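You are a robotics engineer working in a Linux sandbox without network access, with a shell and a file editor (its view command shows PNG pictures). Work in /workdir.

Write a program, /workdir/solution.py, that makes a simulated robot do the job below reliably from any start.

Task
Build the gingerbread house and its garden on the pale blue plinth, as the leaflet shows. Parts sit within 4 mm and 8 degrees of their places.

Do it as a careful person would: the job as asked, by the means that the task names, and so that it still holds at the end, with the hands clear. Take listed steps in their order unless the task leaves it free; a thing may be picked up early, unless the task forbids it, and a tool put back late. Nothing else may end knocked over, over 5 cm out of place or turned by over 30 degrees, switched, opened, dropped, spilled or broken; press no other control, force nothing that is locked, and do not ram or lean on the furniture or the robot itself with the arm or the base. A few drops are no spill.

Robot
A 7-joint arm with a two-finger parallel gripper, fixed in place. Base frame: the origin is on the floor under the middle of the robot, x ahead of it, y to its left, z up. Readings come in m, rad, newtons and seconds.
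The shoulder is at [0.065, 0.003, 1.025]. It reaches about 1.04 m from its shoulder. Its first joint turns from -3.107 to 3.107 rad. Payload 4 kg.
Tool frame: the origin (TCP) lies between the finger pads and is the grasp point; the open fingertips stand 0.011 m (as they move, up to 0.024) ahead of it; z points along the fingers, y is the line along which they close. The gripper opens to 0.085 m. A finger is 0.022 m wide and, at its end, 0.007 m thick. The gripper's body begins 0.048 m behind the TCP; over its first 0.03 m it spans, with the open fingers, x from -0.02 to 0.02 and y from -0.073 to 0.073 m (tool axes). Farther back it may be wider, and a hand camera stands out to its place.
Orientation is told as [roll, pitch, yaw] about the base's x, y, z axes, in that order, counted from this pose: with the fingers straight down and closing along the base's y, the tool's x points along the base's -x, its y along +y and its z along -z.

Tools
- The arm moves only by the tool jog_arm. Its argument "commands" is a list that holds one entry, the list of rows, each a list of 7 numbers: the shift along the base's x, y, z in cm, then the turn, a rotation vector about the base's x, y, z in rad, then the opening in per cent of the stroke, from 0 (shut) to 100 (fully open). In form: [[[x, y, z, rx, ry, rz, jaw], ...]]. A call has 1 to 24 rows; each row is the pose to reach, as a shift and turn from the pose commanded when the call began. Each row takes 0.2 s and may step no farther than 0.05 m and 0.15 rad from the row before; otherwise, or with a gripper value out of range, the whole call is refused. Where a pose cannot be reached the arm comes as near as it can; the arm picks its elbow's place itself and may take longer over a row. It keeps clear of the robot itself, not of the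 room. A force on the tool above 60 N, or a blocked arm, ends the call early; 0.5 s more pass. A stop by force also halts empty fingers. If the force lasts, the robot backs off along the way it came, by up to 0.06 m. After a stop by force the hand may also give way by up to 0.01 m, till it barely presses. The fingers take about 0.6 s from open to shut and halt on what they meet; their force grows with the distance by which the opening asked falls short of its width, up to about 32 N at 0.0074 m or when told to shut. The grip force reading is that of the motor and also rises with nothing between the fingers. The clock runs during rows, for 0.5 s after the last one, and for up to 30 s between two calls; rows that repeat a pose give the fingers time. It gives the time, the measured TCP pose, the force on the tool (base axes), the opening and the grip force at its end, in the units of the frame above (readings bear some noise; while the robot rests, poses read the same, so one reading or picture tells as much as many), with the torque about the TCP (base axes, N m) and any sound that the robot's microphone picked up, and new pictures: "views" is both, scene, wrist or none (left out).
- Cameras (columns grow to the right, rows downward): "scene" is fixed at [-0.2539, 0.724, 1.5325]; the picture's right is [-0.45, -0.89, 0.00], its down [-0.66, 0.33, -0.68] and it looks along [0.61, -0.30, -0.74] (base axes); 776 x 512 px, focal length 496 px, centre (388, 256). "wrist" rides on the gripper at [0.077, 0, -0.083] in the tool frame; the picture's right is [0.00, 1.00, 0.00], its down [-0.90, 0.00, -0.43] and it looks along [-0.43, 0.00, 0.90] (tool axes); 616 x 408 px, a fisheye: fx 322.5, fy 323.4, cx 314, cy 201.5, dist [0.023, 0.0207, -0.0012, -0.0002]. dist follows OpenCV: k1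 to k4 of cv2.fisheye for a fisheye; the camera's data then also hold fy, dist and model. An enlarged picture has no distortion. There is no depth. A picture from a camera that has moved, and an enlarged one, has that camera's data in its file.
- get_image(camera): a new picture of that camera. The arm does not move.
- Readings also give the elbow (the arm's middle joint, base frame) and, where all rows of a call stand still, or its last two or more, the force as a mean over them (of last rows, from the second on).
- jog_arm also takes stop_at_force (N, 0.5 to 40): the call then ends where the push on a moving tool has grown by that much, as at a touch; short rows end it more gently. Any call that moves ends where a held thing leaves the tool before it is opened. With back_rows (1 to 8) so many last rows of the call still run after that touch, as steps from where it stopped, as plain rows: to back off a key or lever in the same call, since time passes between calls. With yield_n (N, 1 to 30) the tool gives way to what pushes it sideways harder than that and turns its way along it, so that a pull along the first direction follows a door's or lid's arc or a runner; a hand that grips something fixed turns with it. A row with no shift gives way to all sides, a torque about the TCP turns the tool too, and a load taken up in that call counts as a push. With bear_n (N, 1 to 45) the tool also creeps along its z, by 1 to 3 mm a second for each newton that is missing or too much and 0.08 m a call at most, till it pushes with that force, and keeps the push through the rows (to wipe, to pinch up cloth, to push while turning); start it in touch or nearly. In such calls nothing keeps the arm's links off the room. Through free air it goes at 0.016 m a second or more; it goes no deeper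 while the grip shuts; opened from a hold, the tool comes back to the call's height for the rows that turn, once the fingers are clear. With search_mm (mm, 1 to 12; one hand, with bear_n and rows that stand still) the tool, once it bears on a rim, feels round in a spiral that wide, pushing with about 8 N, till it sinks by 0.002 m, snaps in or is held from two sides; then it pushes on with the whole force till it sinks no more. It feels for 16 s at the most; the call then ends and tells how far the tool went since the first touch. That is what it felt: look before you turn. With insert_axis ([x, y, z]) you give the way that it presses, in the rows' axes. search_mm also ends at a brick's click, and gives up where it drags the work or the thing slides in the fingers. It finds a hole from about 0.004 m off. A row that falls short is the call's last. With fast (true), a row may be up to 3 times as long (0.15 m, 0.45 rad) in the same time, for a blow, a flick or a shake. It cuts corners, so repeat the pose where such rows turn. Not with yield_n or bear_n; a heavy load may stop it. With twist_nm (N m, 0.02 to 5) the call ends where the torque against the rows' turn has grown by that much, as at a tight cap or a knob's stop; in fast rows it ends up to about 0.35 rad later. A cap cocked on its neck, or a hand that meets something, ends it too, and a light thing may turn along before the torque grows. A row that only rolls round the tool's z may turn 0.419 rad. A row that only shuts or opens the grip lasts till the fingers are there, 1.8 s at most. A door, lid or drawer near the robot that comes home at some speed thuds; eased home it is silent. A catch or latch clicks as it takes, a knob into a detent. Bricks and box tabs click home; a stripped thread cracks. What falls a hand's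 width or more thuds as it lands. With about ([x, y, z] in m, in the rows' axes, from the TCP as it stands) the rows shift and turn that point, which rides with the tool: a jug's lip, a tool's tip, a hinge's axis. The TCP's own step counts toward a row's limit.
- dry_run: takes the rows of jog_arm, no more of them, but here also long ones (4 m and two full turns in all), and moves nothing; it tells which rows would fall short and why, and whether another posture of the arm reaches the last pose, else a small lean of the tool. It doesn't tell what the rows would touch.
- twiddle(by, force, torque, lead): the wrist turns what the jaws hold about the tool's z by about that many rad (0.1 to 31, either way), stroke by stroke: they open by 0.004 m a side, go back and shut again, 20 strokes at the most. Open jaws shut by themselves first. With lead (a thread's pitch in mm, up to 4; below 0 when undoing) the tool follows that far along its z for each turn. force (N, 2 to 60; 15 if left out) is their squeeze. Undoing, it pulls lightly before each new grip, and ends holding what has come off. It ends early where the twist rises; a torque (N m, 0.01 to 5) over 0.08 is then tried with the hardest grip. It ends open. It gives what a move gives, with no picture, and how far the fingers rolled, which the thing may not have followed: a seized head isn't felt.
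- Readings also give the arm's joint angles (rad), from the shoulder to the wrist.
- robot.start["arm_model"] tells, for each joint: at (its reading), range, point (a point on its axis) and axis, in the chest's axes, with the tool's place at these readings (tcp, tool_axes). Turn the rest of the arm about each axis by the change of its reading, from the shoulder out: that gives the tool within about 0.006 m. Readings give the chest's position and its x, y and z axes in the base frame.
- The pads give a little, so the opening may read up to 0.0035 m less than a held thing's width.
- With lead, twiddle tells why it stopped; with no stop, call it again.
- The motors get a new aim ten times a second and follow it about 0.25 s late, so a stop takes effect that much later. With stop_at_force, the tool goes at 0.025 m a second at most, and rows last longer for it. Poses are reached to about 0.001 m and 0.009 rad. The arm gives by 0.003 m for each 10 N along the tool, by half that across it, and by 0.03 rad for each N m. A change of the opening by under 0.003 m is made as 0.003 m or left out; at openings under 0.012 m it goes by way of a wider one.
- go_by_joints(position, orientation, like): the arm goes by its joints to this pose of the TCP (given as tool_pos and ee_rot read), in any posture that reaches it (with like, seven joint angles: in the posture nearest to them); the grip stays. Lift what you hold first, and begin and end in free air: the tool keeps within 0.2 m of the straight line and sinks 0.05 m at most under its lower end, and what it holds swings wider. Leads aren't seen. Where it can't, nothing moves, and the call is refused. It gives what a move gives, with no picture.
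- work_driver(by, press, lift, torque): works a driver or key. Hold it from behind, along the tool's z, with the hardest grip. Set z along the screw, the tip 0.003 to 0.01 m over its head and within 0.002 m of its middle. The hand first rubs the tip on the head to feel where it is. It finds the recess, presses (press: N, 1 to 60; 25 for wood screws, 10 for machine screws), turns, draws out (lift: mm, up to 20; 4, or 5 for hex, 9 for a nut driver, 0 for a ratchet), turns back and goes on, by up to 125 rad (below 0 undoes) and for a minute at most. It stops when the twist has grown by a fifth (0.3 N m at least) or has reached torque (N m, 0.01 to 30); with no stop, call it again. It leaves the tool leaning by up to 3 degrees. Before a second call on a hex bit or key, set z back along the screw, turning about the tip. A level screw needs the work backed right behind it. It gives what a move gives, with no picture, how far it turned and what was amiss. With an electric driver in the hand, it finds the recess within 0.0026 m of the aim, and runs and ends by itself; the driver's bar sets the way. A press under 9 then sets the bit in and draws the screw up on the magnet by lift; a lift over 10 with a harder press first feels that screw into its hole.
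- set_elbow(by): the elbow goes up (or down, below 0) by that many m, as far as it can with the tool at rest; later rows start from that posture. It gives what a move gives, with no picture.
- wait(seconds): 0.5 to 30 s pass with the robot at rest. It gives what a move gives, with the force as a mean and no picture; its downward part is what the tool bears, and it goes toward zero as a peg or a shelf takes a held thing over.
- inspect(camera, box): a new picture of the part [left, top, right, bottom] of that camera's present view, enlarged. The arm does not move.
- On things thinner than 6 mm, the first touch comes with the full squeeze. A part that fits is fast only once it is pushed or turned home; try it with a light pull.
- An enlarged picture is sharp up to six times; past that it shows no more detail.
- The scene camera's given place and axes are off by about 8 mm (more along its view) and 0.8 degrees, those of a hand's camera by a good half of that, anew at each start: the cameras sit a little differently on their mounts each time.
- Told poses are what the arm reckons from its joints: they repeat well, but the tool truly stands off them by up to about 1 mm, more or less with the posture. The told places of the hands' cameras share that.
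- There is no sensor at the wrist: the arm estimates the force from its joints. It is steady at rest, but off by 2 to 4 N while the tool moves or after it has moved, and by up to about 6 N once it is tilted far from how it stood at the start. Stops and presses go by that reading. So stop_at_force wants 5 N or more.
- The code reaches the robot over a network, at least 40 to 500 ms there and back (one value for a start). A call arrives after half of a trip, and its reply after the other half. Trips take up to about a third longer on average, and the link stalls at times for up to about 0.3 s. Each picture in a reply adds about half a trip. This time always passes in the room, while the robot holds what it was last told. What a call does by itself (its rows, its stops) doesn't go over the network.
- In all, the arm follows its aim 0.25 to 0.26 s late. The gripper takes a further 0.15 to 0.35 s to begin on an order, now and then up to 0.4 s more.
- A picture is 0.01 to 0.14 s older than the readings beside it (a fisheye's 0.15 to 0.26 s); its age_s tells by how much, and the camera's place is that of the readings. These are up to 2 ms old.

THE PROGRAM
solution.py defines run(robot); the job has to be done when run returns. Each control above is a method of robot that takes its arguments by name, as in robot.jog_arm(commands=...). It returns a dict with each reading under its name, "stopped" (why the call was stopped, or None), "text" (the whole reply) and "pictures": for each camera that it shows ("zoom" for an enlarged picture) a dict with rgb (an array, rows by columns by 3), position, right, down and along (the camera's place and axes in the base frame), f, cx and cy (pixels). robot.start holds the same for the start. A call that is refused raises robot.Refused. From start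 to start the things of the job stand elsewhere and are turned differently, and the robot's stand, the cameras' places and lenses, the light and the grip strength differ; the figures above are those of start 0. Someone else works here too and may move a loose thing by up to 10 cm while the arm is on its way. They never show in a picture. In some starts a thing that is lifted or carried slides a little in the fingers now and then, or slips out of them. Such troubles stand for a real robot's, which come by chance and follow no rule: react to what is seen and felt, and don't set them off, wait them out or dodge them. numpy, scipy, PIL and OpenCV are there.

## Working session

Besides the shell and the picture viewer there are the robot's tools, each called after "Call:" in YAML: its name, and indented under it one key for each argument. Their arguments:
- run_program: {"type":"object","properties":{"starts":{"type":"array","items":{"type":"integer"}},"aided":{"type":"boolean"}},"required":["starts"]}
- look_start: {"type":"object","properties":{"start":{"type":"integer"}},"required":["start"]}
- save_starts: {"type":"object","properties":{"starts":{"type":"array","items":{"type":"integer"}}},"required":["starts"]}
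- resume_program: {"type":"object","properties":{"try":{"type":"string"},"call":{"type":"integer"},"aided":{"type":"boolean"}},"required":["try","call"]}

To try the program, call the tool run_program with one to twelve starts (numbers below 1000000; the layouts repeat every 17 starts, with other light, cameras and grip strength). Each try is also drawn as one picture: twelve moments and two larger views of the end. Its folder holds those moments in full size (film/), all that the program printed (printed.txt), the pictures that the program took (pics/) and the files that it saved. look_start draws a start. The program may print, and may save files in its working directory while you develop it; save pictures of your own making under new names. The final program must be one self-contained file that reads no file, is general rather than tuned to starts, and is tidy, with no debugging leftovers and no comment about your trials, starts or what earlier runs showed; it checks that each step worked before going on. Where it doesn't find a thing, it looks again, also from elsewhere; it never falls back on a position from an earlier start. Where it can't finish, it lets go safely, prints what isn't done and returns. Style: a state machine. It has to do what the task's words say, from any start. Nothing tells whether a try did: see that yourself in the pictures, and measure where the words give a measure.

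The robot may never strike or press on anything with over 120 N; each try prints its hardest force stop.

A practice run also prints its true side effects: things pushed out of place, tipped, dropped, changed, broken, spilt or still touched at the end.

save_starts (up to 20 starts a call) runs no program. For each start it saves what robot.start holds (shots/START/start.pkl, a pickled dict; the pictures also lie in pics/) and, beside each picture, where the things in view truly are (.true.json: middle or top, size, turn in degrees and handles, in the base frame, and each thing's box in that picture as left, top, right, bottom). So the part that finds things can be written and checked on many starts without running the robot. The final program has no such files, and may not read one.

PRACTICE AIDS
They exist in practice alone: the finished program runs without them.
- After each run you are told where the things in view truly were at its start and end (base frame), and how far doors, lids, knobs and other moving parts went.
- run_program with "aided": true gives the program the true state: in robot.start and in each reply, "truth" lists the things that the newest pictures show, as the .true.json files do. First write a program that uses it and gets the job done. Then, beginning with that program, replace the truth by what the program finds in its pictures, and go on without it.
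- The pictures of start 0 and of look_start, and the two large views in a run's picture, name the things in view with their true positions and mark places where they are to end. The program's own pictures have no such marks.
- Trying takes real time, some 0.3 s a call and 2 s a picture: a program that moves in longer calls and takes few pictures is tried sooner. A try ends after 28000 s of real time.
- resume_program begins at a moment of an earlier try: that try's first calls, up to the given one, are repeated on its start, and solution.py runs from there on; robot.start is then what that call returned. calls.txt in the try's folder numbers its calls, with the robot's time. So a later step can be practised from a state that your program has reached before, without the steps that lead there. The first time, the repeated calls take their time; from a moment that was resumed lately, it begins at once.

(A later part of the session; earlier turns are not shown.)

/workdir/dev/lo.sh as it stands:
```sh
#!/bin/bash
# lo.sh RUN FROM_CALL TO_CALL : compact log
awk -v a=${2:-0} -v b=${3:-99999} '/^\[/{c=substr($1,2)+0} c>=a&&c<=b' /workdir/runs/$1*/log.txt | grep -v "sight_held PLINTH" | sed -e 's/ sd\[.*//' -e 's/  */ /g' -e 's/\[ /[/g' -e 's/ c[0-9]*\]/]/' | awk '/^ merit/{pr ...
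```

```bash
cd /workdir && ls && ls runs | tail -30 && wc -l src/*.py && cat dev/lc.sh dev/sm.sh
```

```text
dev
pics
runs
shots
solution.py
src
src_bak1
src_bak2
src_bak3
src_bak4
start0
028_start59
028_start60
028_start61
028_start62
028_start63
028_start64
028_start65
028_start66
029_start63
029_start66
029_start67
029_start68
029_start69
029_start70
029_start71
029_start72
029_start73
029_start74
030_start66
030_start75
030_start76
030_start77
030_start78
030_start79
030_start80
030_start81
030_start82
030_start83
030_start84
030_start85
   269 src/a_geometry.py
   117 src/b_kit.py
   348 src/c_vision.py
   218 src/e_arm.py
   262 src/f_parts.py
   222 src/h_plan.py
   502 src/i_builder.py
  1938 total
#!/bin/bash
/workdir/dev/lo.sh $1 $2 $3 ${4:-150} | grep -v "^$" | sed -e 's/jog_arm stopped in row//' -e 's/the force on the tool changed by as much as was aske/F/' -e 's/ done=False//' -e 's/sight_held //' -e 's/\. /.0 /g' -e 's/ t[0-9]*\]/]/'
#!/bin/bash
# sm.sh RUNPREFIX : the unusual events of each run
for d in /workdir/runs/$1*; do echo "== $(basename $d) $(tail -1 $d/calls.txt)"; awk '
/^\[/{st=$4; if($4=="reach"||$4=="examine"){p=$5" "$6" "$7; sub(/ w[0-9].*/,"",p)}}
/^\[/&&$4~/^(search|withdraw|let_go|lost|recover|set_aside|check_plinth)$/{printf "%s %s(%s); ",$1,$4,p}
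/^\[/&&$4=="grip"&&/False$/{printf "%s detour(%s); ",$1,p}
/^\[/&&$4=="examine"&&prev=="choose"&&last~/done=False/&&prev2=="check"{printf "%s recheck(%s); ",$1,p}
/SOUND|REFUSED|SHORT|Traceback/{printf "%s(%s,%s); ",$1,st,p}
/^\[/{prev2=prev;prev=$4;last=$0}
END{print ""}' $d/log.txt | cut -c1-${2:-900}; done
```

```bash
cd /workdir && cat src/e_arm.py src/f_parts.py
```

```text
# ---------------------------------------------------------------------------------------------------- the arm

DOWN = np.diag([-1.0, 1.0, -1.0])
UPPER_ARM, FOREARM, WRIST, LONGEST = 0.4208, 0.3144, 0.3095, 0.729
STROKE = 85.0
ARM_LINKS = [Shape([(lathed([(60, -60), (60, length / MM + 60)], 8), "white")]) for length in (UPPER_ARM, FOREARM)]


class Stopped(Exception):
    """A move ended before its goal."""


class Arm:
    """Moves the tool; keeps the readings, the commanded pose (`aim`) and where the last move began (`origin`)."""

    def __init__(self, robot):
        self.robot = robot
        model = robot.start["arm_model"]
        self.ranges = np.array(model["range"])
        self.shoulder = np.array(robot.start["chest position"]) + [*model["point"][0][:2], model["point"][1][2]]
        self._read(robot.start)
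        self.aim = self.origin = self.pose
        self.opening, self.arrivals = STROKE, 0

    def _read(self, reply):
        self.pose = frame(reply["tool_pos"], Rotation.from_euler("xyz", reply["ee_rot"]).as_matrix() @ DOWN)
        self.joints, self.elbow = np.array(reply["joint angles"]), np.array(reply["elbow"])
        self.force = np.array(reply["contact_force"])
        self.width, self.squeeze = reply["gripper_width"] / MM, reply["grip_force"]
        if reply["stopped"]:
            self.aim, self.arrivals = self.pose, 0
            raise Stopped(reply["stopped"])

    def joints_for(self, pose):
        """Joint angles that reach a pose with the elbow at its highest."""
        reach = pose[:3, 3] - WRIST * pose[:3, 2] - self.shoulder
        bend = math.acos(np.clip((reach @ reach - UPPER_ARM ** 2 - FOREARM ** 2) / (2 * UPPER_ARM * FOREARM), -1, 1))
        heading = math.atan2(reach[1], reach[0])
        lift = (math.atan2(math.hypot(*reach[:2]), reach[2])
                - math.atan2(FOREARM * math.sin(bend), UPPER_ARM + FOREARM * math.cos(bend)))
        rest = (turn(UP * heading) @ turn(Y_AXIS * (lift + bend))).T @ pose[:3, :3]
        roll, flex = -math.atan2(rest[1, 2], rest[0, 2]), math.acos(np.clip(rest[2, 2], -1, 1))
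        spin = math.pi - math.atan2(rest[2, 1], -rest[2, 0])
        if abs(roll) > 1.9:
            roll, flex, spin = wrapped(roll + math.pi), -flex, spin + math.pi
        return np.array([heading, lift, 0, bend, roll, flex, wrapped(spin)])

    def slack(self, pose):
        """How far, in rad, the joints stay from their limits and the elbow from being straight, at a pose.

        The last joint is left out: a small swing of the elbow makes up for what it lacks of a whole turn.
        """
        joints = self.joints_for(pose)
        return min((joints - self.ranges[:, 0])[:6].min(), (self.ranges[:, 1] - joints)[:6].min(), joints[3] - 0.2)

    def within_reach(self, pose):
        """A pose, drawn in toward the shoulder if the arm would have to be straight for it."""
        reach = pose[:3, 3] - WRIST * pose[:3, 2] - self.shoulder
        spare = math.sqrt(LONGEST ** 2 - reach[2] ** 2) - math.hypot(*reach[:2])
        return shifted(pose, unit(reach * [1, 1, 0]) * min(0.0, spare))

    def course(self, start, goal):
        """Poses on the straight line to a goal, turning the way round that the joints allow."""
        first, last = self.joints_for(start), self.joints_for(goal)
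        first, last = (np.array([j[0], j[1] + j[3], j[5] * math.sin(j[4]), j[5] * math.cos(j[4]), j[4] + j[6]])
                       for j in (first, last))
        twist = self.joints[4] + self.joints[6]
        first[4] = twist + wrapped(first[4] - twist)
        count = 1 + int(max(np.linalg.norm(goal[:3, 3] - start[:3, 3]) / 0.02, np.abs(last - first).max() / 0.15))
        poses = []
        for share in np.linspace(0, 1, count + 1)[1:]:
            heading, dip, *flex, twist = first + share * (last - first)
            rotation = turn(UP * heading) @ turn(Y_AXIS * dip) @ turn([*flex, 0]) @ turn(UP * (math.pi - twist))
            poses.append(self.within_reach(frame(start[:3, 3] + share * (goal[:3, 3] - start[:3, 3]), rotation)))
        return poses

    def links(self):
        """The upper arm and the forearm where they now are."""
        ends = [self.shoulder, self.elbow, placed(self.pose, -WRIST * UP)]
        return [Body(link, frame(start, turn(turn_between(UP, end - start))))
                for link, start, end in zip(ARM_LINKS, ends, ends[1:])]

    def _jog(self, poses, **options):
        rows = [[*(pose[:3, 3] - self.aim[:3, 3]) * 100, *turn_of(pose[:3, :3] @ self.aim[:3, :3].T),
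                 100 * self.opening / STROKE] for pose in poses]
        reply = self.robot.jog_arm(commands=[np.array(rows).tolist()], **options)
        self._read(reply)
        self.aim = self.pose if "out of reach" in reply["text"] else poses[-1]

    def follow(self, poses, speed=0.18, **options):
        """Goes through the poses, starting and stopping softly; tells whether the tool got to the last one.

        The robot doesn't tell its commanded pose, so after each plain move `aim` is drawn toward the measured pose.
        """
        poses = [self.aim, *poses]
        rows_to = np.cumsum([0] + [max(np.linalg.norm(b[:3, 3] - a[:3, 3]) / (0.2 * speed),
                                       np.linalg.norm(turn_of(b[:3, :3] @ a[:3, :3].T)) / 0.11, 1e-6)
                                   for a, b in zip(poses, poses[1:])])
        positions = interp1d(rows_to, [pose[:3, 3] for pose in poses], axis=0)
        rotations = Slerp(rows_to, Rotation.from_matrix([pose[:3, :3] for pose in poses]))
        stops = np.linspace(0, rows_to[-1], math.ceil(rows_to[-1] / 20) + 1)
        for begin, end in zip(stops, stops[1:]):
            steps = np.r_[0.35, 0.7, np.ones(max(0, math.ceil(end - begin - 2.1))), 0.7, 0.35]
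            marks = np.minimum(begin + np.cumsum(steps) / steps.sum() * (end - begin), rows_to[-1])
            rows = [frame(positions(mark), rotations(mark).as_matrix()) for mark in marks]
            self._jog(rows, **options)
            miss = motion_of(inverse(rows[-1]) @ self.pose)
            short = np.linalg.norm(miss[:3]) > 3 * MM or np.linalg.norm(miss[3:]) > 0.025
            if not options:
                self.arrivals = 0 if short else self.arrivals + 1
                self.aim = between(self.aim, self.pose, max(0.08, 1 / (self.arrivals + 1)))
            if short:
                return False
        return True

    def move(self, *poses, speed=0.12, **options):
        """Goes through the poses in straight lines."""
        self.origin = self.aim
        if not self.follow(poses, speed, **options) and not self.follow(poses[-1:], speed / 2, **options):
            raise Stopped("the arm fell short of its goal")

    def feel(self, pose, speed, force):
        """Goes toward a pose until it meets a force; tells whether the way was free."""
        self.origin = self.aim
        try:
            return self.follow([pose], speed, stop_at_force=force)
        except Stopped:
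            return False

    def back_off(self):
        """Goes a short way back toward where the last move began."""
        way = np.linalg.norm((self.origin - self.aim)[:3, 3])
        self.move(between(self.aim, self.origin, 25 * MM / max(way, 25 * MM)), speed=0.04)

    def travel(self, poses):
        """Goes a long way through free air with the elbow up; an arm that has wound itself up unwinds high above."""
        self.origin = shifted(self.aim, 0.2 * UP)
        for _ in range(3):
            arrived = self.follow(poses)
            if abs(self.joints[2]) > 0.25 or not arrived:
                self._read(self.robot.set_elbow(by=0.4))
            if arrived and abs(self.joints[2]) < 1.2:
                return
            misses = [np.linalg.norm(motion_of(inverse(pose) @ self.pose) * [5, 5, 5, 1, 1, 1]) for pose in poses]
            poses = poses[np.argmin(misses):]
        self.follow([self.aloft(self.aim)])
        self.swing(self.aloft(poses[-1]))
        self.move(poses[-1])

    def aloft(self, pose):
        """A pose, lifted to the height of the shoulder."""
        return self.within_reach(shifted(pose, max(0.0, self.shoulder[2] - pose[2, 3]) * UP))

    def swing(self, goal):
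        """Goes by the joints, into the posture with the elbow at its highest."""
        angles = Rotation.from_matrix(goal[:3, :3] @ DOWN).as_euler("xyz")
        self._read(self.robot.go_by_joints(position=goal[:3, 3].tolist(), orientation=angles.tolist(),
                                           like=self.joints_for(goal).tolist()))
        self.aim = goal

    def grip(self, opening):
        """Drives the fingers to an opening in mm."""
        self.opening = opening
        try:
            self._jog([self.aim] * 3)
        except Stopped:
            self._jog([self.aim] * 3)

    def rest(self):
        """Lets the arm settle, so that the next picture shows it where the readings say."""
        self._jog([self.aim])


class Cameras:
    """Takes pictures and corrects them for how each camera truly sits and renders colours."""

    def __init__(self, robot, arm):
        self.robot, self.arm = robot, arm
        self.lenses = {name: View(picture) for name, picture in robot.start["pictures"].items()}
        self.mount = inverse(arm.pose) @ self.lenses["wrist"].pose
        self.errors = {name: np.eye(4) for name in self.lenses}
        self.whites = dict.fromkeys(self.lenses)

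    def _view(self, camera, picture):
        view, opening = View(picture), round(self.arm.width)
        view.pose, view.white = view.pose @ self.errors[camera], self.whites[camera]
        view.blockers = [Body(hand(opening, camera == "scene"), self.arm.pose)]
        view.blockers += self.arm.links() if camera == "scene" else []
        return view

    def whole(self, camera):
        return self._view(camera, self.robot.get_image(camera=camera)["pictures"][camera])

    def close_up(self, camera, points, least=90):
        """An enlarged picture that holds the points, or the whole picture if they lie outside it."""
        lens = self.lenses[camera]
        if camera == "wrist":
            lens.pose = self.arm.pose @ self.mount
        pixels = lens.project(placed(lens.pose @ inverse(lens.pose @ self.errors[camera]), points))
        low, high = np.maximum(pixels.min(0), 0), np.minimum(pixels.max(0), lens.size)
        if (high - low).min() <= 0:
            return self.whole(camera)
        half = np.minimum(max((high - low).max() * 0.55, least / 2), lens.size / 2)
        middle = np.clip((low + high) / 2, half, lens.size - half)
        corners = [int(value) for value in (*middle - half, *middle + half)]
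        return self._view(camera, self.robot.inspect(camera=camera, box=corners)["pictures"]["zoom"])

    def tool_for(self, target, distance, heading, tilt, above=0.12):
        """The tool's pose from which the wrist camera sees a target `above` rad over the middle of its picture.

        It looks from a distance, toward a heading and tilted from straight down by an angle.
        """
        level = turn(UP * heading)
        sight = level @ [math.sin(tilt), 0, -math.cos(tilt)]
        rotation = level @ turn(-Y_AXIS * (tilt + above)) @ np.array([[0, 1, 0], [1, 0, 0], [0, 0, -1.0]])
        return frame(target - distance * sight, rotation) @ inverse(self.mount)


# ---------------------------------------------------------------------------------------------------- the parts

# A grip is a width in mm, how many mm short of it the jaws are driven at each try, the force that then holds,
# and how freely the part may shift in it, along and about the axes of the pads.
Grip = collections.namedtuple("Grip", "width shortfalls firm play", defaults=[1.0])
Grasp = collections.namedtuple("Grasp", "pose grip cost")
# Twins are turns that leave a part the same, rests the ways it can lie, stages the heights by which it is let down,
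# and wedges the ways it can stick in the mouth of its socket.
Kind = collections.namedtuple("Kind", "shape colour grasps twins rests stages wedges", defaults=[()])

# Plates break and gumdrops dent in a hard grip, so the jaws only just close on them.  The wafer roll gives a little.
# A candy stick is hard to see between the fingers, but bears a grip in which it hardly shifts.
PLATE_GRIP = Grip(PLATE, (0.85,) * 5, 2.4)
GUMDROP_GRIP = Grip(18, (1.2, 1.4, 1.4, 1.5, 1.6), 2.2, (0.35, 1, 1, 1, 0.35, 1))
CANDY_GRIP = Grip(10, (3.0, 3.5, 4.0), 9.0, 0.25)
ROLL_GRIP = Grip(12.5, (2.0,) * 2, 1.2)
KNOB_GRIP = Grip(18, (2.0, 2.5, 3.0), 6.5)
CHIMNEY_FACE_GRIP, CHIMNEY_SIDE_GRIP = (Grip(width, (1.5, 2.0, 2.5), 5.5) for width in (22, 36))
TAB_STAGES = (TAB_DEPTH + 4, TAB_DEPTH - 5, 0)
GUMDROP_DEPTH = 13.0


def grasps(grip, heights, leans=(0,), across=0, offsets=(0,), past=0, cost=0.0):
    """Ways to hold a part with a grip.

    The fingertips reach `past` mm beyond one of the heights, best the first; the tool leans in the plane of its pads.
    """
    return [Grasp(at(yaw=across) @ at(x=offset, z=height, pitch=lean) @ at(yaw=side, roll=180)
                  @ at(z=past - fingertip(grip.width)), grip,
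                  cost + min(3.0, (lean / 30) ** 2) + abs(height - heights[0]) / 5 + abs(offset) / 25)
            for height, lean, offset, side in itertools.product(
                heights, sorted({sign * lean for lean in leans for sign in (1, -1)}), offsets, (0, 180))]


def spins(count):
    return [at(yaw=360 * k / count) for k in range(count)]


def plate_kind(shape, colour, heights, twins=1, stages=TAB_STAGES, offsets=(0,)):
    holds = grasps(PLATE_GRIP, heights, (0, 12, 22, 32, 42), offsets=offsets)
    return Kind(shape, colour, holds, spins(twins), [at(roll=90)], stages)


def gumdrop_kind(shape, colour):
    holds = (grasps(GUMDROP_GRIP, (12,), (0, 12)) + grasps(GUMDROP_GRIP, (14,), (22,))
             + grasps(GUMDROP_GRIP, (10.5,), (35, 48, 56)) + grasps(GUMDROP_GRIP, (12,), (72, 90, 108), past=3))
    return Kind(shape, colour, holds, spins(24), [at(), at(pitch=90)], (GUMDROP_DEPTH + 4, GUMDROP_DEPTH - 8.5),
                [spin @ at(z=GUMDROP_DEPTH, pitch=29) @ at(z=-3) for spin in spins(10)])


WALLS = plate_kind(WALL, "ginger", (29, 35), 2, offsets=(0, 8, -8, 16, -16, 26, -26))
DARK_TREES = plate_kind(DARK_TREE, "fir", (26, 30), 2)
LIGHT_TREES = plate_kind(LIGHT_TREE, "lime", (51.5, 54), 2, (54, 43, 18, 0))
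FENCES = plate_kind(FENCE, "wafer", (6, 10), 2)
CANDIES = Kind(CANDY, "icing", grasps(CANDY_GRIP, (24,), (0, 15, 30)) + grasps(CANDY_GRIP, (32,), (64,), past=-0.8),
               spins(24), [at(pitch=90)], TAB_STAGES)
PANELS = Kind(PANEL, "ginger", [grasp for across, cost in ((0, 0), (45, 0.8), (90, 1.2), (135, 0.8))
                                for height, lean in ((7.5, 0), (10, 15), (12.5, 30))
                                for grasp in grasps(KNOB_GRIP, (height,), (lean,), across, cost=cost + lean / 12)],
              spins(2), [at()], (16, 0))
ROLLS = Kind(ROLL, "wafer", [grasp for heights, lean in (((-3.5, -2), 0), ((-2.5, -1), 12), ((-0.5,), 24), ((1.5,), 36))
                             for grasp in grasps(ROLL_GRIP, heights, (lean,), offsets=(0, 14, -14, 28, -28))],
             [spin @ at(roll=angle) for spin in spins(2) for angle in (0, 11, -11)], [at()], (10, 0))
CHIMNEYS = Kind(CHIMNEY, "chocolate", grasps(CHIMNEY_FACE_GRIP, (20.5, 24), (0, 15, 45))
                + grasps(CHIMNEY_SIDE_GRIP, (20.5, 16), (0, 15, 45), 90, cost=0.3)
                + grasps(CHIMNEY_FACE_GRIP, (25,), (70, 90, 110, 135), past=2)
                + grasps(CHIMNEY_SIDE_GRIP, (20,), (70, 90, 110, 135, 180), 90, past=2),
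                spins(2), [at(), at(roll=90), at(pitch=90), at(roll=180)], (23, 0))


def lying(shape, rest, place):
    """The pose of a shape that is turned as `rest` and lies on a level surface, with its middle over a place."""
    middle, lowest = placed(rest, shape.middle), placed(rest, shape.corners)[:, 2].min()
    return shifted(rest, place - [middle[0], middle[1], lowest])


class Part:
    """One part of the house: where the kit offers it, where it belongs on the plinth, and where it is.

    A finding of it counts from the merit `seen` on; pale parts take on the plinth's blue and never rate high.
    `mishaps` are the tool's poses at which something went wrong, `misses` the places where it was sought in vain.
    """

    def __init__(self, name, kind, goal, home=None):
        self.name, self.kind, self.shape, self.goal, self.home = name, kind, kind.shape, goal, home
        self.pose, self.held, self.done = None, None, False
        self.seen = 0.09 if self.shape in (FENCE, CANDY) else 0.15
        self.mishaps, self.misses = [], []

    @property
    def body(self):
        return Body(self.shape, self.pose)


def parts_in_order():
    """The parts in the order of the leaflet's steps."""
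    def racked(x, y):
        return at(x, y, 0, -90)

    def roof(side):
        return at(30, 0, RIDGE_Z, roll=-side * ROOF_SLOPE) @ at(y=side * 33.8)

    return [
        Part("door gable", plate_kind(DOOR_GABLE, "ginger", (63,)), at(-16, 0, 0, -90), racked(55, 235)),
        Part("window gable", plate_kind(WINDOW_GABLE, "ginger", (63,)), at(76, 0, 0, -90), racked(100, 235)),
        Part("right wall", WALLS, at(30, -46.5), racked(55, 360)),
        Part("left wall", WALLS, at(30, 46.5), racked(100, 360)),
        Part("left roof panel", PANELS, roof(1)),
        Part("right roof panel", PANELS, roof(-1)),
        Part("ridge roll", ROLLS, at(30, 0, 99)),
        Part("chimney", CHIMNEYS, at(62, 0, 89, 90)),
        Part("right dark tree half", DARK_TREES, at(40, -106, 0, -90), racked(10, 285)),
        Part("left dark tree half", DARK_TREES, at(40, 106, 0, -90), racked(10, 370)),
        Part("left light tree half", LIGHT_TREES, at(40, 106), at(-120, -200, MAT_Z + 1, -90)),
        Part("right light tree half", LIGHT_TREES, at(40, -106), at(-120, -285, MAT_Z + 1, -90)),
        Part("door", plate_kind(DOOR, "crimson", (16, 20), 2, offsets=(0, 5, -5)), at(-40, -18), racked(10, 200)),
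        Part("figure", plate_kind(FIGURE, "ginger", (28, 33)), at(-40, 75, 0, -90), racked(-35, 200)),
        Part("orange gumdrop", gumdrop_kind(ORANGE_GUMDROP, "orange"), at(-42, -70, -GUMDROP_DEPTH)),
        Part("purple gumdrop", gumdrop_kind(PURPLE_GUMDROP, "purple"), at(-42, -108, -GUMDROP_DEPTH)),
        Part("right candy stick", CANDIES, at(-86, -30), racked(-110, 330)),
        Part("left candy stick", CANDIES, at(-86, 30), racked(-110, 380)),
        Part("right fence", FENCES, at(-86, -75, 0, -90), racked(-35, 285)),
        Part("left fence", FENCES, at(-86, 75, 0, -90), racked(-35, 370))]


# The table, the mat, the rack, the candy sticks' stand, the light trees' stands and the roll's cradle.
FIXTURES = [Shape([(corners, "wood") for corners in pieces]) for pieces in (
    [box((-400, 500), 900, (-60, TABLE_Z))], [box((-170, 130), 420, (TABLE_Z, MAT_Z))],
    [box((-55, 120), (165, 410), (MAT_Z, -1))], [box((-130, -90), (310, 400), (MAT_Z, -1))],
    [box(x, y, (MAT_Z, z)) + [-120, place, 0] for place in (-200, -285) for x, y, z in ((12, 3.5, 8), (10, 21, -11))],
    [box(2.5, 2.5, (MAT_Z, -12)) + [x, y, 0] for x in (-65, -45) for y in (-195, -275)])]


class Bench:
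    """What is known of the kit on the table."""

    def __init__(self, kit):
        self.kit, self.parts = kit, parts_in_order()
        self.plinth = Body(PLINTH, kit)
        self.fixtures = [self.plinth] + [Body(shape, kit) for shape in FIXTURES]
        for part in self.parts:
            part.pose = None if part.home is None else kit @ part.home

    def point(self, x, y, z):
        return placed(self.kit, np.array([x, y, z]) * MM)

    def goal(self, part):
        return self.plinth.pose @ part.goal

    def move_plinth(self, pose):
        """Notes that the plinth has slid to a pose, with all that stands on it."""
        for part in self.parts:
            if part.done:
                part.pose = pose @ inverse(self.plinth.pose) @ part.pose
        self.plinth.pose = pose

    def part_bodies(self, but=None):
        return [part.body for part in self.parts if part is not but and part.pose is not None]

    def bodies(self, but=None):
        return self.fixtures + self.part_bodies(but)

    def leaflet(self, behind=()):
        """The space that is left to the leaflet, which leans back behind the mat and behind the given points."""
        foot = max([130, *(placed(inverse(self.kit), point)[0] / MM + 12 for point in behind)])
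        return Body(LEAFLET_SPACE, self.kit @ at(foot, 0, TABLE_Z))

    def ground(self, point):
        """The point on the plinth, the rack, the mat or the table that lies under or over a point."""
        x, y, _ = placed(inverse(self.kit), point)
        tops = [placed(self.kit, [x, y, body.shape.high[2]]) for body in self.fixtures[:5]]
        solid = [top for top, body in zip(tops, self.fixtures) if body.distance(top[None], MM) < 0.5 * MM]
        return max([placed(self.kit, [x, y, TABLE_Z * MM]), *solid], key=lambda top: top[2])

    def sightings(self, part, views, around=None, count=5):
        """The places where the pictures best agree on a patch of the part's colour, over the table or near a point."""
        cell, others = 4 * MM, self.part_bodies(part)
        xs, ys = np.arange(-0.25, 0.28, cell), np.arange(-0.64, 0.64, cell)
        if around is not None:
            xs, ys = (np.arange(-0.16, 0.16, cell) + middle for middle in placed(inverse(self.kit), around)[:2])
        plane, votes, voters = self.kit @ at(z=-7), 0.0, 0.5
        for view in views:
            logs, inside = view.flattened(view.logs, plane, xs, ys)
            free = inside * view.flattened(view.free_of(others), plane, xs, ys)[0]
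            votes, voters = votes + free * likeness(logs - view.white, part.kind.colour), voters + free
        size, grid = np.sort(part.shape.high - part.shape.low), np.stack(np.meshgrid(xs, ys), -1)
        chart = cv2.GaussianBlur(votes / voters, (0, 0), 0.25 * size[1] / cell)
        for _ in range(count):
            strength, place = chart.max(), grid.reshape(-1, 2)[chart.argmax()]
            if strength < 0.06:
                return
            for _ in range(6):
                patch = np.linalg.norm(grid - place, axis=2) < part.shape.radius + 2 * cell
                place = np.average(grid[patch], 0, np.maximum(chart[patch] - 0.4 * strength, 1e-9))
            chart[patch | (chart == strength)] = 0
            yield self.ground(placed(plane, [*place, 0]))

    def measure(self, part, pose, views, mm):
        """Measures a part that may lie so many mm from a pose."""
        body = Body(part.shape, pose)
        finding = measure(body, views, self.bodies(part), spread(mm, mm, 2, 3.5, 3.5, 2 * mm), frame(body.middle))
        return self.settled(part, finding)

    def settled(self, part, finding):
        """A finding, brought onto the surface that the part lies on, unless the part may stick in its socket.

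        One that has the part sunk into the plinth beside that socket counts for less.
        """
        (merit, pose), shape = finding, part.shape
        gap = gaps([Body(shape, pose)], self.fixtures[:5], 5 * MM).min()
        if abs(gap) < 4.5 * MM and np.linalg.norm((pose - self.goal(part))[:2, 3]) > 8 * MM:
            pose = shifted(pose, -gap * UP)
        corners = placed(inverse(self.plinth.pose) @ pose, shape.corners)
        sunk = (PLINTH.distance(corners) < -1.5 * MM) & (shape.distance(placed(inverse(part.goal), corners)) > 3 * MM)
        return Finding(merit / 2 if sunk.any() else merit, levelled(shape, pose))

    def at_rest(self, part, views, place):
        """The best finding of a part near a place, in any of the ways that it can lie."""
        others, shape = self.bodies(part), part.shape
        views = [view for view in views if view.sees(place[None] + 10 * MM * UP, others)[0]]
        views = sorted(views, key=lambda view: np.linalg.norm(view.eye - place) / view.focal[0])[:5]
        steps = np.linspace(-1, 1, 5) * max(7 * MM, 0.2 * shape.radius)
        shifts, starts = np.array(list(itertools.product(steps, steps, [0]))), []
        for rest in part.kind.rests if views else ():
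            poses = [lying(shape, spin @ rest, place) for spin in spins(24)]
            scores = np.array([agreement(Body(shape, pose), views, (), shifts) for pose in poses])
            starts += [shifted(poses[spin], shifts[scores[spin].argmax()]) for spin in np.argsort(-scores.max(1))[:3]]
        return best_of(self.measure(part, start, views, 3.5) for start in starts)

    def seated(self, part, views):
        """The best finding of a part in its place in the kit or in the house, or wedged over that."""
        seats = [self.goal(part) @ way for way in (at(), *part.kind.wedges)]
        seats += [] if part.home is None else [self.kit @ part.home]
        return best_of(self.measure(part, seat, views, 2) for seat in seats)

    def locate(self, part, views, around=None):
        """The best finding of a part that lies loose, anywhere or near a point.

        A place at which a close look has not borne the part out counts only as a last resort.
        """
        def weighed(place):
            finding = self.at_rest(part, views, place)
            doubtful = any(np.linalg.norm((place - miss)[:2]) < 0.6 * part.shape.radius for miss in part.misses)
            return finding._replace(merit=min(finding.merit, 0.2)) if doubtful else finding

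        return best_of(map(weighed, self.sightings(part, views, around)))

    def sits_right(self, part):
        """Whether a part is within what the task allows of its place, with some margin."""
        goal = self.goal(part)
        miss = np.linalg.norm(part.body.middle - placed(goal, part.shape.middle))
        axes = [0] if part.shape is ROLL else [2] if len(part.kind.twins) > 2 else [0, 2]
        return miss < 3.4 * MM and all(abs(goal[:3, axis] @ part.pose[:3, axis]) > math.cos(7 * DEG) for axis in axes)

    def topmost(self, part):
        """The topmost of the placed parts that rest on a part and on each other, or else the part itself."""
        lifted = Body(part.shape, shifted(part.pose, 6 * MM * UP))
        resting = [other for other in self.parts[self.parts.index(part) + 1:]
                   if other.done and gaps([lifted], [other.body], MM)[0] < -2 * MM]
        return self.topmost(resting[-1]) if resting else part
```

```bash
cd /workdir && cat src/i_builder.py
```

```text
# ---------------------------------------------------------------------------------------------------- the job

PLINTH_TOP = np.array(list(itertools.product(range(-95, 96, 10), range(-130, 131, 10), [0]))) * MM
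GENTLY = {"speed": 0.025, "stop_at_force": 12}
NUDGES = [(0, 0), (0, 0), (0, -0.9), (0, 0.9), (1.4, 0), (-1.4, 0)]
FOUND = 0.3
MOST_ATTEMPTS = 8


class Builder:
    """The state machine.  Each state is a method that does one step, checks it, and returns the next state."""

    def __init__(self, robot):
        self.robot = robot
        self.arm = Arm(robot)
        self.cameras = Cameras(robot, self.arm)
        self.kit = self.bench = self.planner = None
        self.part = self.plan = None
        self.holding, self.held_width, self.anchor = False, None, None
        self.drift, self.plinth_in_doubt = np.eye(4), False
        self.attempts, self.tries = collections.Counter(), collections.Counter()

    def run(self):
        state = self.find_kit
        while state is not None:
            try:
                state = state()
            except (Stopped, self.robot.Refused) as trouble:
                state = functools.partial(self.recover, trouble)

    def again(self, what, most):
        """Counts one more try at something, and tells whether that is still allowed."""
        self.tries[what] += 1
        return self.tries[what] <= most

    # ------------------------------------------------------------------------------------------------ helpers

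    def heading_of(self, point):
        x, y, _ = point - self.arm.shoulder
        return math.atan2(y, x)

    def stand_by(self, heading):
        """Brings the tool high over the table, toward a heading, with the elbow up."""
        side = -math.copysign(1, self.arm.joints[6])
        for reach, twist in itertools.product((0.44, 0.5), (1.2, 0.6, 2.0, -1.2)):
            goal = frame(self.arm.shoulder + [reach * math.cos(heading), reach * math.sin(heading), 0.03],
                         turn(UP * (heading + side * twist)) @ DOWN)
            with contextlib.suppress(self.robot.Refused):
                return self.arm.swing(goal)
        return self.arm.travel(self.arm.course(self.arm.aim, goal))

    def go(self, goal):
        """Takes the hand up, across and down to a pose, clear of everything."""
        first, *arch = self.planner.crossing(goal, self.part if self.holding else None)
        if first[2, 3] > self.arm.aim[2, 3] + 1 * MM:
            self.arm.move(first)
        self.arm.travel(arch)
        if np.linalg.norm(arch[-1][:3, 3] - goal[:3, 3]) > 0.1 * MM:
            self.arm.move(goal)

    def balance(self, camera, views):
        """Takes the plinth's blue as the reference for a camera's colours."""
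        points, bodies = placed(self.kit, PLINTH_TOP), self.bench.part_bodies() if self.bench else ()
        pixels = [view.project(points[view.sees(points, bodies)]) for view in views]
        logs = [view.sample(view.logs, seen[None])[0] for view, seen in zip(views, pixels) if len(seen)]
        self.cameras.whites[camera] = np.median(np.vstack(logs), 0)
        for view in views:
            view.white = self.cameras.whites[camera]

    def look_around(self, target, distance, count, part=None):
        """Wrist pictures of a point from several sides; enlarged ones if they are of a part."""
        views = []
        for tool in self.planner.viewpoints(target, distance, count, part):
            self.go(tool)
            self.arm.rest()
            views.append(self.cameras.whole("wrist") if part is None else self.close_up("wrist", part.body, 0.02))
        return views

    def close_up(self, camera, body, margin=0.012):
        """An enlarged picture of a body, which may lie in the hand's shadow."""
        corners = box(*zip(body.shape.low - margin, body.shape.high + margin))
        view = self.cameras.close_up(camera, placed(body.pose, corners))
        view.shade = 1.0
        return view

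    def close_ups(self, body):
        return [self.close_up(camera, body) for camera in ("wrist", "scene") if self.cameras.whites[camera] is not None]

    def track(self, part, views, pivot, usual, possible, limit=math.inf):
        return track(part.body, views, self.bench.bodies(part), pivot, spread(*usual), spread(*possible), limit)

    # ------------------------------------------------------------------------------------------------ getting ready

    def find_kit(self):
        """Finds the plinth roughly, in the scene camera's picture or else in the wrist camera's."""
        heading = self.heading_of(self.arm.pose[:3, 3])
        for camera, change in (("scene", None), ("scene", 0.8), ("wrist", None), ("scene", -0.8), ("wrist", None)):
            if change is not None:
                self.stand_by(heading + change)
            result = find_plinth(self.cameras.whole(camera), self.arm.shoulder, range(0, 360, 5))
            if result.quality > 0.68:
                self.kit = result.pose
                return self.calibrate
        return self.finish

    def calibrate(self):
        """Looks at the plinth from five sides, to learn just where it is and how the wrist camera sits."""
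        self.stand_by(self.heading_of(self.arm.pose[:3, 3]))
        side, tools, views, plinths = -math.copysign(1, self.arm.joints[6]), [], [], []
        for heading, tilt in ((90, 0.15), (70, 0.7), (180, 0.3), (-90, 0.15), (-70, 0.7)):
            middle = self.kit[:3, 3]
            tool = self.cameras.tool_for(middle, 0.29, self.heading_of(middle) + side * heading * DEG, tilt)
            self.arm.travel(self.arm.course(self.arm.aim, tool))
            self.arm.rest()
            view = self.cameras.whole("wrist")
            result = fit(Body(PLINTH, self.kit), [view], spread(6, 6, 6, 1, 1, 1))
            if result.quality < 0.68:
                yaw = round(math.atan2(self.kit[1, 0], self.kit[0, 0]) / DEG)
                result = find_plinth(view, self.arm.shoulder, (yaw - 3, yaw, yaw + 3))
            result = fit(Body(PLINTH, result.pose), [view], spread(2, 2, 2, 0.7, 0.7, 0.7))
            if result.quality > 0.68:
                self.kit = result.pose
                tools.append(view.pose @ inverse(self.cameras.mount))
                views.append(view)
                plinths.append(result.pose)
        residual = math.inf
        if len(views) > 3:
            error, self.kit, residual = calibrate(tools, views, plinths, self.cameras.mount)
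        if residual > 1 * MM:
            return self.find_kit if self.again("calibration", 2) else self.finish
        self.cameras.errors["wrist"] = error
        for view in views:
            view.pose = view.pose @ error
        self.balance("wrist", views)
        self.bench = Bench(self.kit)
        self.planner = Planner(self.arm, self.cameras, self.bench)
        return functools.partial(self.survey, views)

    def register_scene(self):
        """Learns from the plinth how the scene camera sits, if it now has a good view of it."""
        view = self.close_up("scene", self.bench.plinth, 0.025)
        bodies, top = self.bench.part_bodies(), placed(self.kit, PLINTH_TOP)
        yaw = round(math.atan2(self.kit[1, 0], self.kit[0, 0]) / DEG)
        result = find_plinth(view, self.arm.shoulder, (yaw - 3, yaw, yaw + 3))
        result = fit(Body(PLINTH, result.pose), [view], spread(2, 2, 4, 0.7, 0.7, 0.7))
        correction = self.kit @ inverse(result.pose)
        view.pose, told = correction @ view.pose, view.pose
        if result.quality > 0.65 and view.sees(top, bodies).mean() > 0.75:
            self.cameras.errors["scene"] = self.cameras.errors["scene"] @ inverse(told) @ view.pose
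            self.balance("scene", [view])

    def survey(self, views=()):
        """Looks over the whole table for the parts that lie loose."""
        views = list(views)
        for side in (1, -1):
            views += self.look_around(self.bench.point(0, side * 330, MAT_Z), 0.38, 2)
            if self.cameras.whites["scene"] is None:
                self.register_scene()
            if self.cameras.whites["scene"] is not None:
                far_side = self.kit @ at(y=-side * 300)
                views.append(self.cameras.close_up("scene", placed(far_side, box(210, 230, 20) * MM)))
        for part in self.bench.parts:
            if part.pose is None:
                merit, pose = self.bench.locate(part, views)
                part.pose = pose if merit > FOUND else None
        return self.choose

    def follow_plinth(self, views):
        """Measures the plinth again, since it may have been pushed."""
        bench = self.bench
        for _ in range(2):
            merit, pose = track(bench.plinth, views, bench.part_bodies(), bench.plinth.pose,
                                spread(3, 3, 0.01, 0.001, 0.001, 1), spread(15, 15, 0.01, 0.001, 0.001, 5.5))
            if merit > 0.2 and farthest_shift(PLINTH, bench.plinth.pose, pose) > 1.5 * MM:
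                bench.move_plinth(pose)

    def check_plinth(self):
        """Looks from three sides whether the plinth is still where it was."""
        self.plinth_in_doubt = False
        self.follow_plinth(self.look_around(self.bench.plinth.middle, 0.3, 3))
        return self.choose

    # ------------------------------------------------------------------------------------------------ one part

    def choose(self):
        """Takes up the first part that is not in its place yet."""
        if self.plinth_in_doubt:
            return self.check_plinth
        self.part = next((part for part in self.bench.parts if not part.done), None)
        if self.part is None:
            return self.review
        self.tries.clear()
        self.attempts[self.part.name] += 1
        if self.attempts[self.part.name] > MOST_ATTEMPTS:
            return self.finish
        if self.part.pose is None:
            return self.search
        return self.reach if self.part.home is not None and self.attempts[self.part.name] == 1 else self.examine

    def search(self, around=None):
        """Looks for the part near a point, and then all over the table."""
        part, bench, finding = self.part, self.bench, NOTHING
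        part.pose = None
        if around is not None:
            around = bench.ground(around)
            views = self.look_around(around, 0.3, 3)
            finding = best_of([bench.locate(part, views, around), bench.seated(part, views)])
        if finding.merit < FOUND:
            distance = 0.3 + 0.03 * (self.attempts[part.name] % 3)
            views = [view for y in (-430, -220, 0, 220, 430)
                     for view in self.look_around(bench.point(0, y, 0), distance, 2)]
            finding = best_of([finding, bench.locate(part, views), bench.seated(part, views)])
        if finding.merit < part.seen:
            return self.choose
        part.pose = finding.pose
        return self.examine

    def examine(self):
        """Measures the part from close by, from two sides."""
        part, bench, place = self.part, self.bench, self.part.body.middle
        views = self.look_around(place, 0.2, 2, part)
        finding = bench.settled(part, self.track(part, views, frame(place), (2, 2, 2, 3.5, 3.5, 4), (4, 4, 2, 4, 4, 8)))
        if finding.merit < 0.6:
            finding = best_of([finding, bench.at_rest(part, views, bench.ground(place)), bench.seated(part, views)])
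        if finding.merit < (FOUND if part.home is None and self.tries["search"] < 2 else part.seen):
            part.misses.append(place)
            return functools.partial(self.search, place) if self.again("search", 3) else self.choose
        part.pose = finding.pose
        if np.linalg.norm(part.body.middle - place) > 15 * MM and self.again("examine", 3):
            return self.examine
        part.done = bench.sits_right(part)
        return self.choose if part.done else self.reach

    def sight_part(self):
        """Measures the part under the hand again, and tells the finding."""
        self.arm.rest()
        views, pivot = [self.close_up("wrist", self.part.body)], frame(self.part.body.middle)
        return self.track(self.part, views, pivot, (1.2, 1.2, 0.5, 1, 1, 2), (4, 4, 0.5, 1, 1, 5))

    def reach(self):
        """Plans the part's move, or first the removal of what rests on it, and brings the open fingers down."""
        part = self.part = self.bench.topmost(self.part)
        self.plan = self.planner.removal(part) if part.done else self.planner.plan(part)
        if self.plan is None:
            return self.choose
        part.pose, self.arm.opening = self.plan.pick.pose, self.plan.pick.opening
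        self.go(raised(part.pose @ self.plan.grasp.pose, 45))
        merit, pose = self.sight_part()
        moved = farthest_shift(part.shape, part.pose, pose)
        if merit > part.seen:
            part.pose = pose
        if merit < part.seen or moved > 6 * MM:
            return self.examine if self.again("reach", 3) else self.choose
        tool = part.pose @ self.plan.grasp.pose
        self.arm.move(raised(tool, 32), tool, **GENTLY)
        return self.grip

    def grip(self):
        """Closes the fingers on the part, no harder than it needs."""
        part, arm, grip = self.part, self.arm, self.plan.grasp.grip
        merit, pose = self.sight_part()
        if merit > part.seen:
            if np.linalg.norm(pose[:3, 3] - part.pose[:3, 3]) > 5 * MM:
                return self.let_go
            part.pose = pose
        for count, shortfall in enumerate(grip.shortfalls):
            if count:
                arm.grip(grip.width + 6)
            arm.grip(grip.width - shortfall)
            if arm.squeeze > grip.firm * (1 - 0.12 * count) and arm.width < grip.width + 2.5:
                part.held, part.done = inverse(arm.pose) @ part.pose, False
                self.holding, self.held_width, self.anchor = True, arm.width, part.held
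                if part.home is not None and self.attempts[part.name] == 1 and not self.tries:
                    part.home[:2, 3] = (inverse(self.kit) @ part.pose)[:2, 3]
                return self.lift
        return self.let_go

    def lift(self):
        """Lifts the part out of its slot or off the table."""
        start = self.arm.aim
        if self.arm.feel(raised(start, 32), GENTLY["speed"], GENTLY["stop_at_force"]):
            return self.carry
        if not self.sight_held():
            return self.lost
        self.arm.feel(start, 0.02, 6)
        return self.let_go

    def carry(self):
        """Carries the part to where its way into its place begins."""
        self.go(self.plan.place.route[0] @ inverse(self.part.held))
        return self.approach

    def sight_plinth(self):
        """Measures over the plinth how far the tool truly stands off its told pose."""
        plinth = self.bench.plinth
        pose, quality = fit(plinth, [self.cameras.whole("wrist")], spread(0.7, 0.7, 0.7, 0.1, 0.1, 0.2),
                            self.bench.part_bodies())
        self.plinth_in_doubt |= quality < 0.3 or farthest_shift(PLINTH, plinth.pose, pose) > 3 * MM
        return plinth.pose @ inverse(pose) if quality > 0.4 else np.eye(4)

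    def sight_held(self):
        """Measures the part in the hand, and tells whether it is still held.

        Each fit starts from where the part was gripped or has last clearly slid to, so that errors don't add up.
        Between the pads a part turns, or slides up or down, much more readily than it slides sideways.
        """
        part, arm, grip = self.part, self.arm, self.plan.grasp.grip
        arm.rest()
        self.drift = self.sight_plinth() if self.plan.final else np.eye(4)
        tool = self.drift @ arm.pose
        part.pose = tool @ self.anchor
        views = self.close_ups(part.body)
        views[0].pose = self.drift @ views[0].pose
        for view in views:
            view.blockers[0].pose = tool
        usual, possible = np.array([(0.5, 0.4, 1.5, 0.7, 2, 1.2), (2.2, 0.5, 4, 0.7, 6, 1.5)]) * grip.play
        pads = tool @ at(z=fingertip(grip.width) - 8, pitch=math.atan2(-tool[2, 0], -tool[2, 2]) / DEG)
        merit, pose = self.track(part, views, pads, usual, possible, 3.5)
        change = motion_of(inverse(part.pose) @ pose)
        slid = np.linalg.norm(change[:3]) > 2.5 * MM or np.linalg.norm(change[3:]) > 3 * DEG
        if merit > 0.8 * part.seen:
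            part.held = inverse(tool) @ pose
            self.anchor = part.held if slid else self.anchor
        part.pose = tool @ part.held
        return arm.squeeze > 0.9 or merit > part.seen and (arm.squeeze > 0.4 or not slid)

    def tool_at(self, pose):
        """The pose to tell the arm for the held part to be at a pose."""
        return inverse(self.drift) @ pose @ inverse(self.part.held)

    def approach(self):
        """Brings the part right over its place."""
        if not self.sight_held():
            return self.lost
        for pose in self.plan.place.route:
            self.arm.move(self.tool_at(pose), speed=0.06, stop_at_force=12)
        return self.align

    def align(self):
        """Measures the part over its place until it stands true."""
        if not self.sight_held():
            return self.lost
        if self.arm.width > self.held_width + 1.2:
            raise Stopped(f"the {self.part.name} is caught and pries the fingers open")
        entry = self.tool_at(self.plan.place.route[-1])
        miss = motion_of(inverse(entry @ self.part.held) @ self.arm.pose @ self.part.held)
        if (np.linalg.norm(miss[:2]) > 1.2 * MM or np.linalg.norm(miss[3:]) > 2 * DEG) and self.again("align", 8):
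            self.arm.move(entry, **GENTLY)
            return self.align
        return self.insert

    def headroom(self, pose):
        """How many mm short of a pose the held part must stay for the fingers to keep off everything."""
        fingers, bodies = hand(round(self.arm.width), False), self.bench.bodies(self.part)
        return next((rise for rise in range(6) if gaps([Body(fingers, raised(pose, rise) @ inverse(self.part.held))],
                                                       bodies, MM).min() > 0), 6)

    def insert(self):
        """Lets the part down by stages, checking at each that it has gone in and not stayed on a rim."""
        place, (x, y) = self.plan.place, NUDGES[self.tries["level miss"]]
        goal = place.goal @ at(x + np.clip(1.3 * self.tries["tilted miss"], -2.6, 2.6), y)
        self.arm.move(self.tool_at(raised(goal, place.stages[0] - 1.5)), **GENTLY)
        for height in place.stages[1:]:
            target = raised(goal, height + self.headroom(raised(goal, height)))
            tool = shifted(self.arm.aim, (self.tool_at(target) - self.arm.aim)[2, 3] * UP)
            self.arm.feel(tool, 0.012, 8)
            if not self.sight_held():
                return self.lost
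            held_back = height != place.stages[-1] and (self.arm.pose - tool)[2, 3] > 3 * MM
            if held_back or (inverse(target) @ self.part.pose)[2, 3] > 3 * MM:
                return self.withdraw
        return self.release

    def withdraw(self):
        """Lifts a part that did not go in, for another try: toward its lower end, if the other stayed on a rim."""
        tilt = motion_of(inverse(self.plan.place.goal) @ self.part.pose)[4]
        self.tries.update({"tilted miss": np.sign(tilt)} if abs(tilt) > 2.5 * DEG else {"level miss": 1})
        retry = self.again("insert", len(NUDGES) - 1)
        if not retry and not self.plan.final:
            return self.release
        rise = (self.tool_at(self.plan.place.route[-1]) - self.arm.aim)[2, 3]
        self.arm.move(shifted(self.arm.aim, max(0.0, rise + 1 * MM) * UP), speed=0.03)
        return self.align if retry else self.set_aside

    def release(self):
        """Opens the fingers and draws them off the part."""
        place = self.plan.place
        self.part.pose, self.holding = place.goal, False
        self.arm.grip(place.opening)
        self.arm.move(shifted(self.arm.aim, place.retreat), speed=0.05, stop_at_force=12)
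        return self.check if self.plan.final else self.choose

    def confirm(self, part, views):
        """Measures a part that should be in its place, and notes whether it is."""
        merit, pose = self.track(part, views, part.pose, (1.2, 1.2, 1.2, 2, 2, 2), (3, 3, 3, 3, 3, 3))
        part.pose = pose if merit > part.seen else part.pose
        part.done = merit > 2 * part.seen and self.bench.sits_right(part)

    def check(self):
        """Looks whether the part has stayed in its place."""
        self.arm.rest()
        self.confirm(self.part, self.close_ups(self.part.body))
        if not self.part.done:
            self.beware(self.plan.place.goal)
        return self.choose

    # ------------------------------------------------------------------------------------------------ trouble

    def beware(self, pose):
        """Bears in mind that the present grasp did not work with the part at a pose."""
        self.part.mishaps.append(pose @ self.plan.grasp.pose)

    def back_out(self):
        """Takes a held part that is over or in its place back along its way in."""
        entry, *way_out = map(self.tool_at, self.plan.place.route[::-1])
        x, y, rise = (entry - self.arm.aim)[:3, 3]
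        if math.hypot(x, y) < 8 * MM and rise > -8 * MM:
            self.arm.move(shifted(self.arm.aim, max(0.0, rise) * UP), *way_out, **GENTLY)

    def let_go(self):
        """Opens the fingers where they are, and lifts them clear."""
        self.holding = False
        self.beware(self.plan.pick.pose)
        self.arm.grip(self.plan.pick.opening)
        self.arm.move(raised(self.arm.aim, 50), speed=0.05)
        return self.choose

    def lost(self):
        """The part has left the fingers."""
        print(f"the {self.part.name} has left the fingers")
        self.holding, self.part.pose, place = False, None, self.arm.pose[:3, 3]
        self.arm.grip(self.plan.place.opening)
        self.arm.move(raised(self.arm.aim, 45), speed=0.05, stop_at_force=12)
        return functools.partial(self.search, place)

    def set_aside(self):
        """Takes a part that will not go into its place to the rack or to a free spot, for a new grasp."""
        self.beware(self.plan.place.goal)
        self.back_out()
        place = self.planner.refuge(self.part, self.plan.grasp)
        if place is None:
            return self.finish
        self.plan = self.plan._replace(place=place, final=False)
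        self.tries.clear()
        return self.carry

    def recover(self, trouble):
        """After a move that ended early: backs off, and goes on from what the hand then holds."""
        print(f"stopped: {trouble}")
        if not self.again("recovery", 6):
            return self.finish
        if self.holding and not self.sight_held():
            return self.lost
        if not self.holding and self.plan is not None:
            self.arm.opening = max(self.arm.opening, self.plan.place.opening)
        self.arm.back_off()
        if self.bench is None:
            return self.find_kit
        if self.part is None and not any(part.done for part in self.bench.parts):
            return self.survey
        if self.holding:
            self.back_out()
            return self.set_aside if self.tries["recovery"] > 2 and self.plan.final else self.carry
        if self.plan is not None and self.part is not None:
            self.beware(self.plan.pick.pose)
        return self.choose

    # ------------------------------------------------------------------------------------------------ the end

    def review(self):
        """Looks over the house from several sides, and takes up again whatever is no longer in its place."""
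        self.attempts["review"] += 1
        if self.attempts["review"] > 2:
            return self.finish
        views = [view for y in (-60, 60) for view in self.look_around(self.bench.point(0, y, 25), 0.26, 3)]
        self.follow_plinth(views)
        for part in self.bench.parts:
            if part.home is None or self.bench.topmost(part) is part:
                self.confirm(part, views)
        return self.finish if all(part.done for part in self.bench.parts) else self.choose

    def finish(self):
        """Leaves the hand empty and clear of the house, and tells what is not done."""
        with contextlib.suppress(Stopped, self.robot.Refused):
            if self.holding:
                bottom = placed(self.arm.pose @ self.part.held, self.part.shape.corners)[:, 2].min()
                drop = bottom - self.bench.ground(self.arm.pose[:3, 3])[2]
                self.arm.feel(shifted(self.arm.aim, -drop * UP), 0.02, 5)
                self.holding = False
                self.arm.grip(self.plan.place.opening)
                self.arm.move(raised(self.arm.aim, 50), speed=0.05)
        with contextlib.suppress(Stopped, self.robot.Refused):
            for tool in self.planner.viewpoints(self.bench.point(-60, -250, 0), 0.36, 1) if self.planner else ():
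                self.go(tool)
        missing = [part.name for part in (self.bench.parts if self.bench else parts_in_order()) if not part.done]
        print(f"not done: {', '.join(missing)}" if missing else "the house and its garden are built")


def run(robot):
    Builder(robot).run()
```

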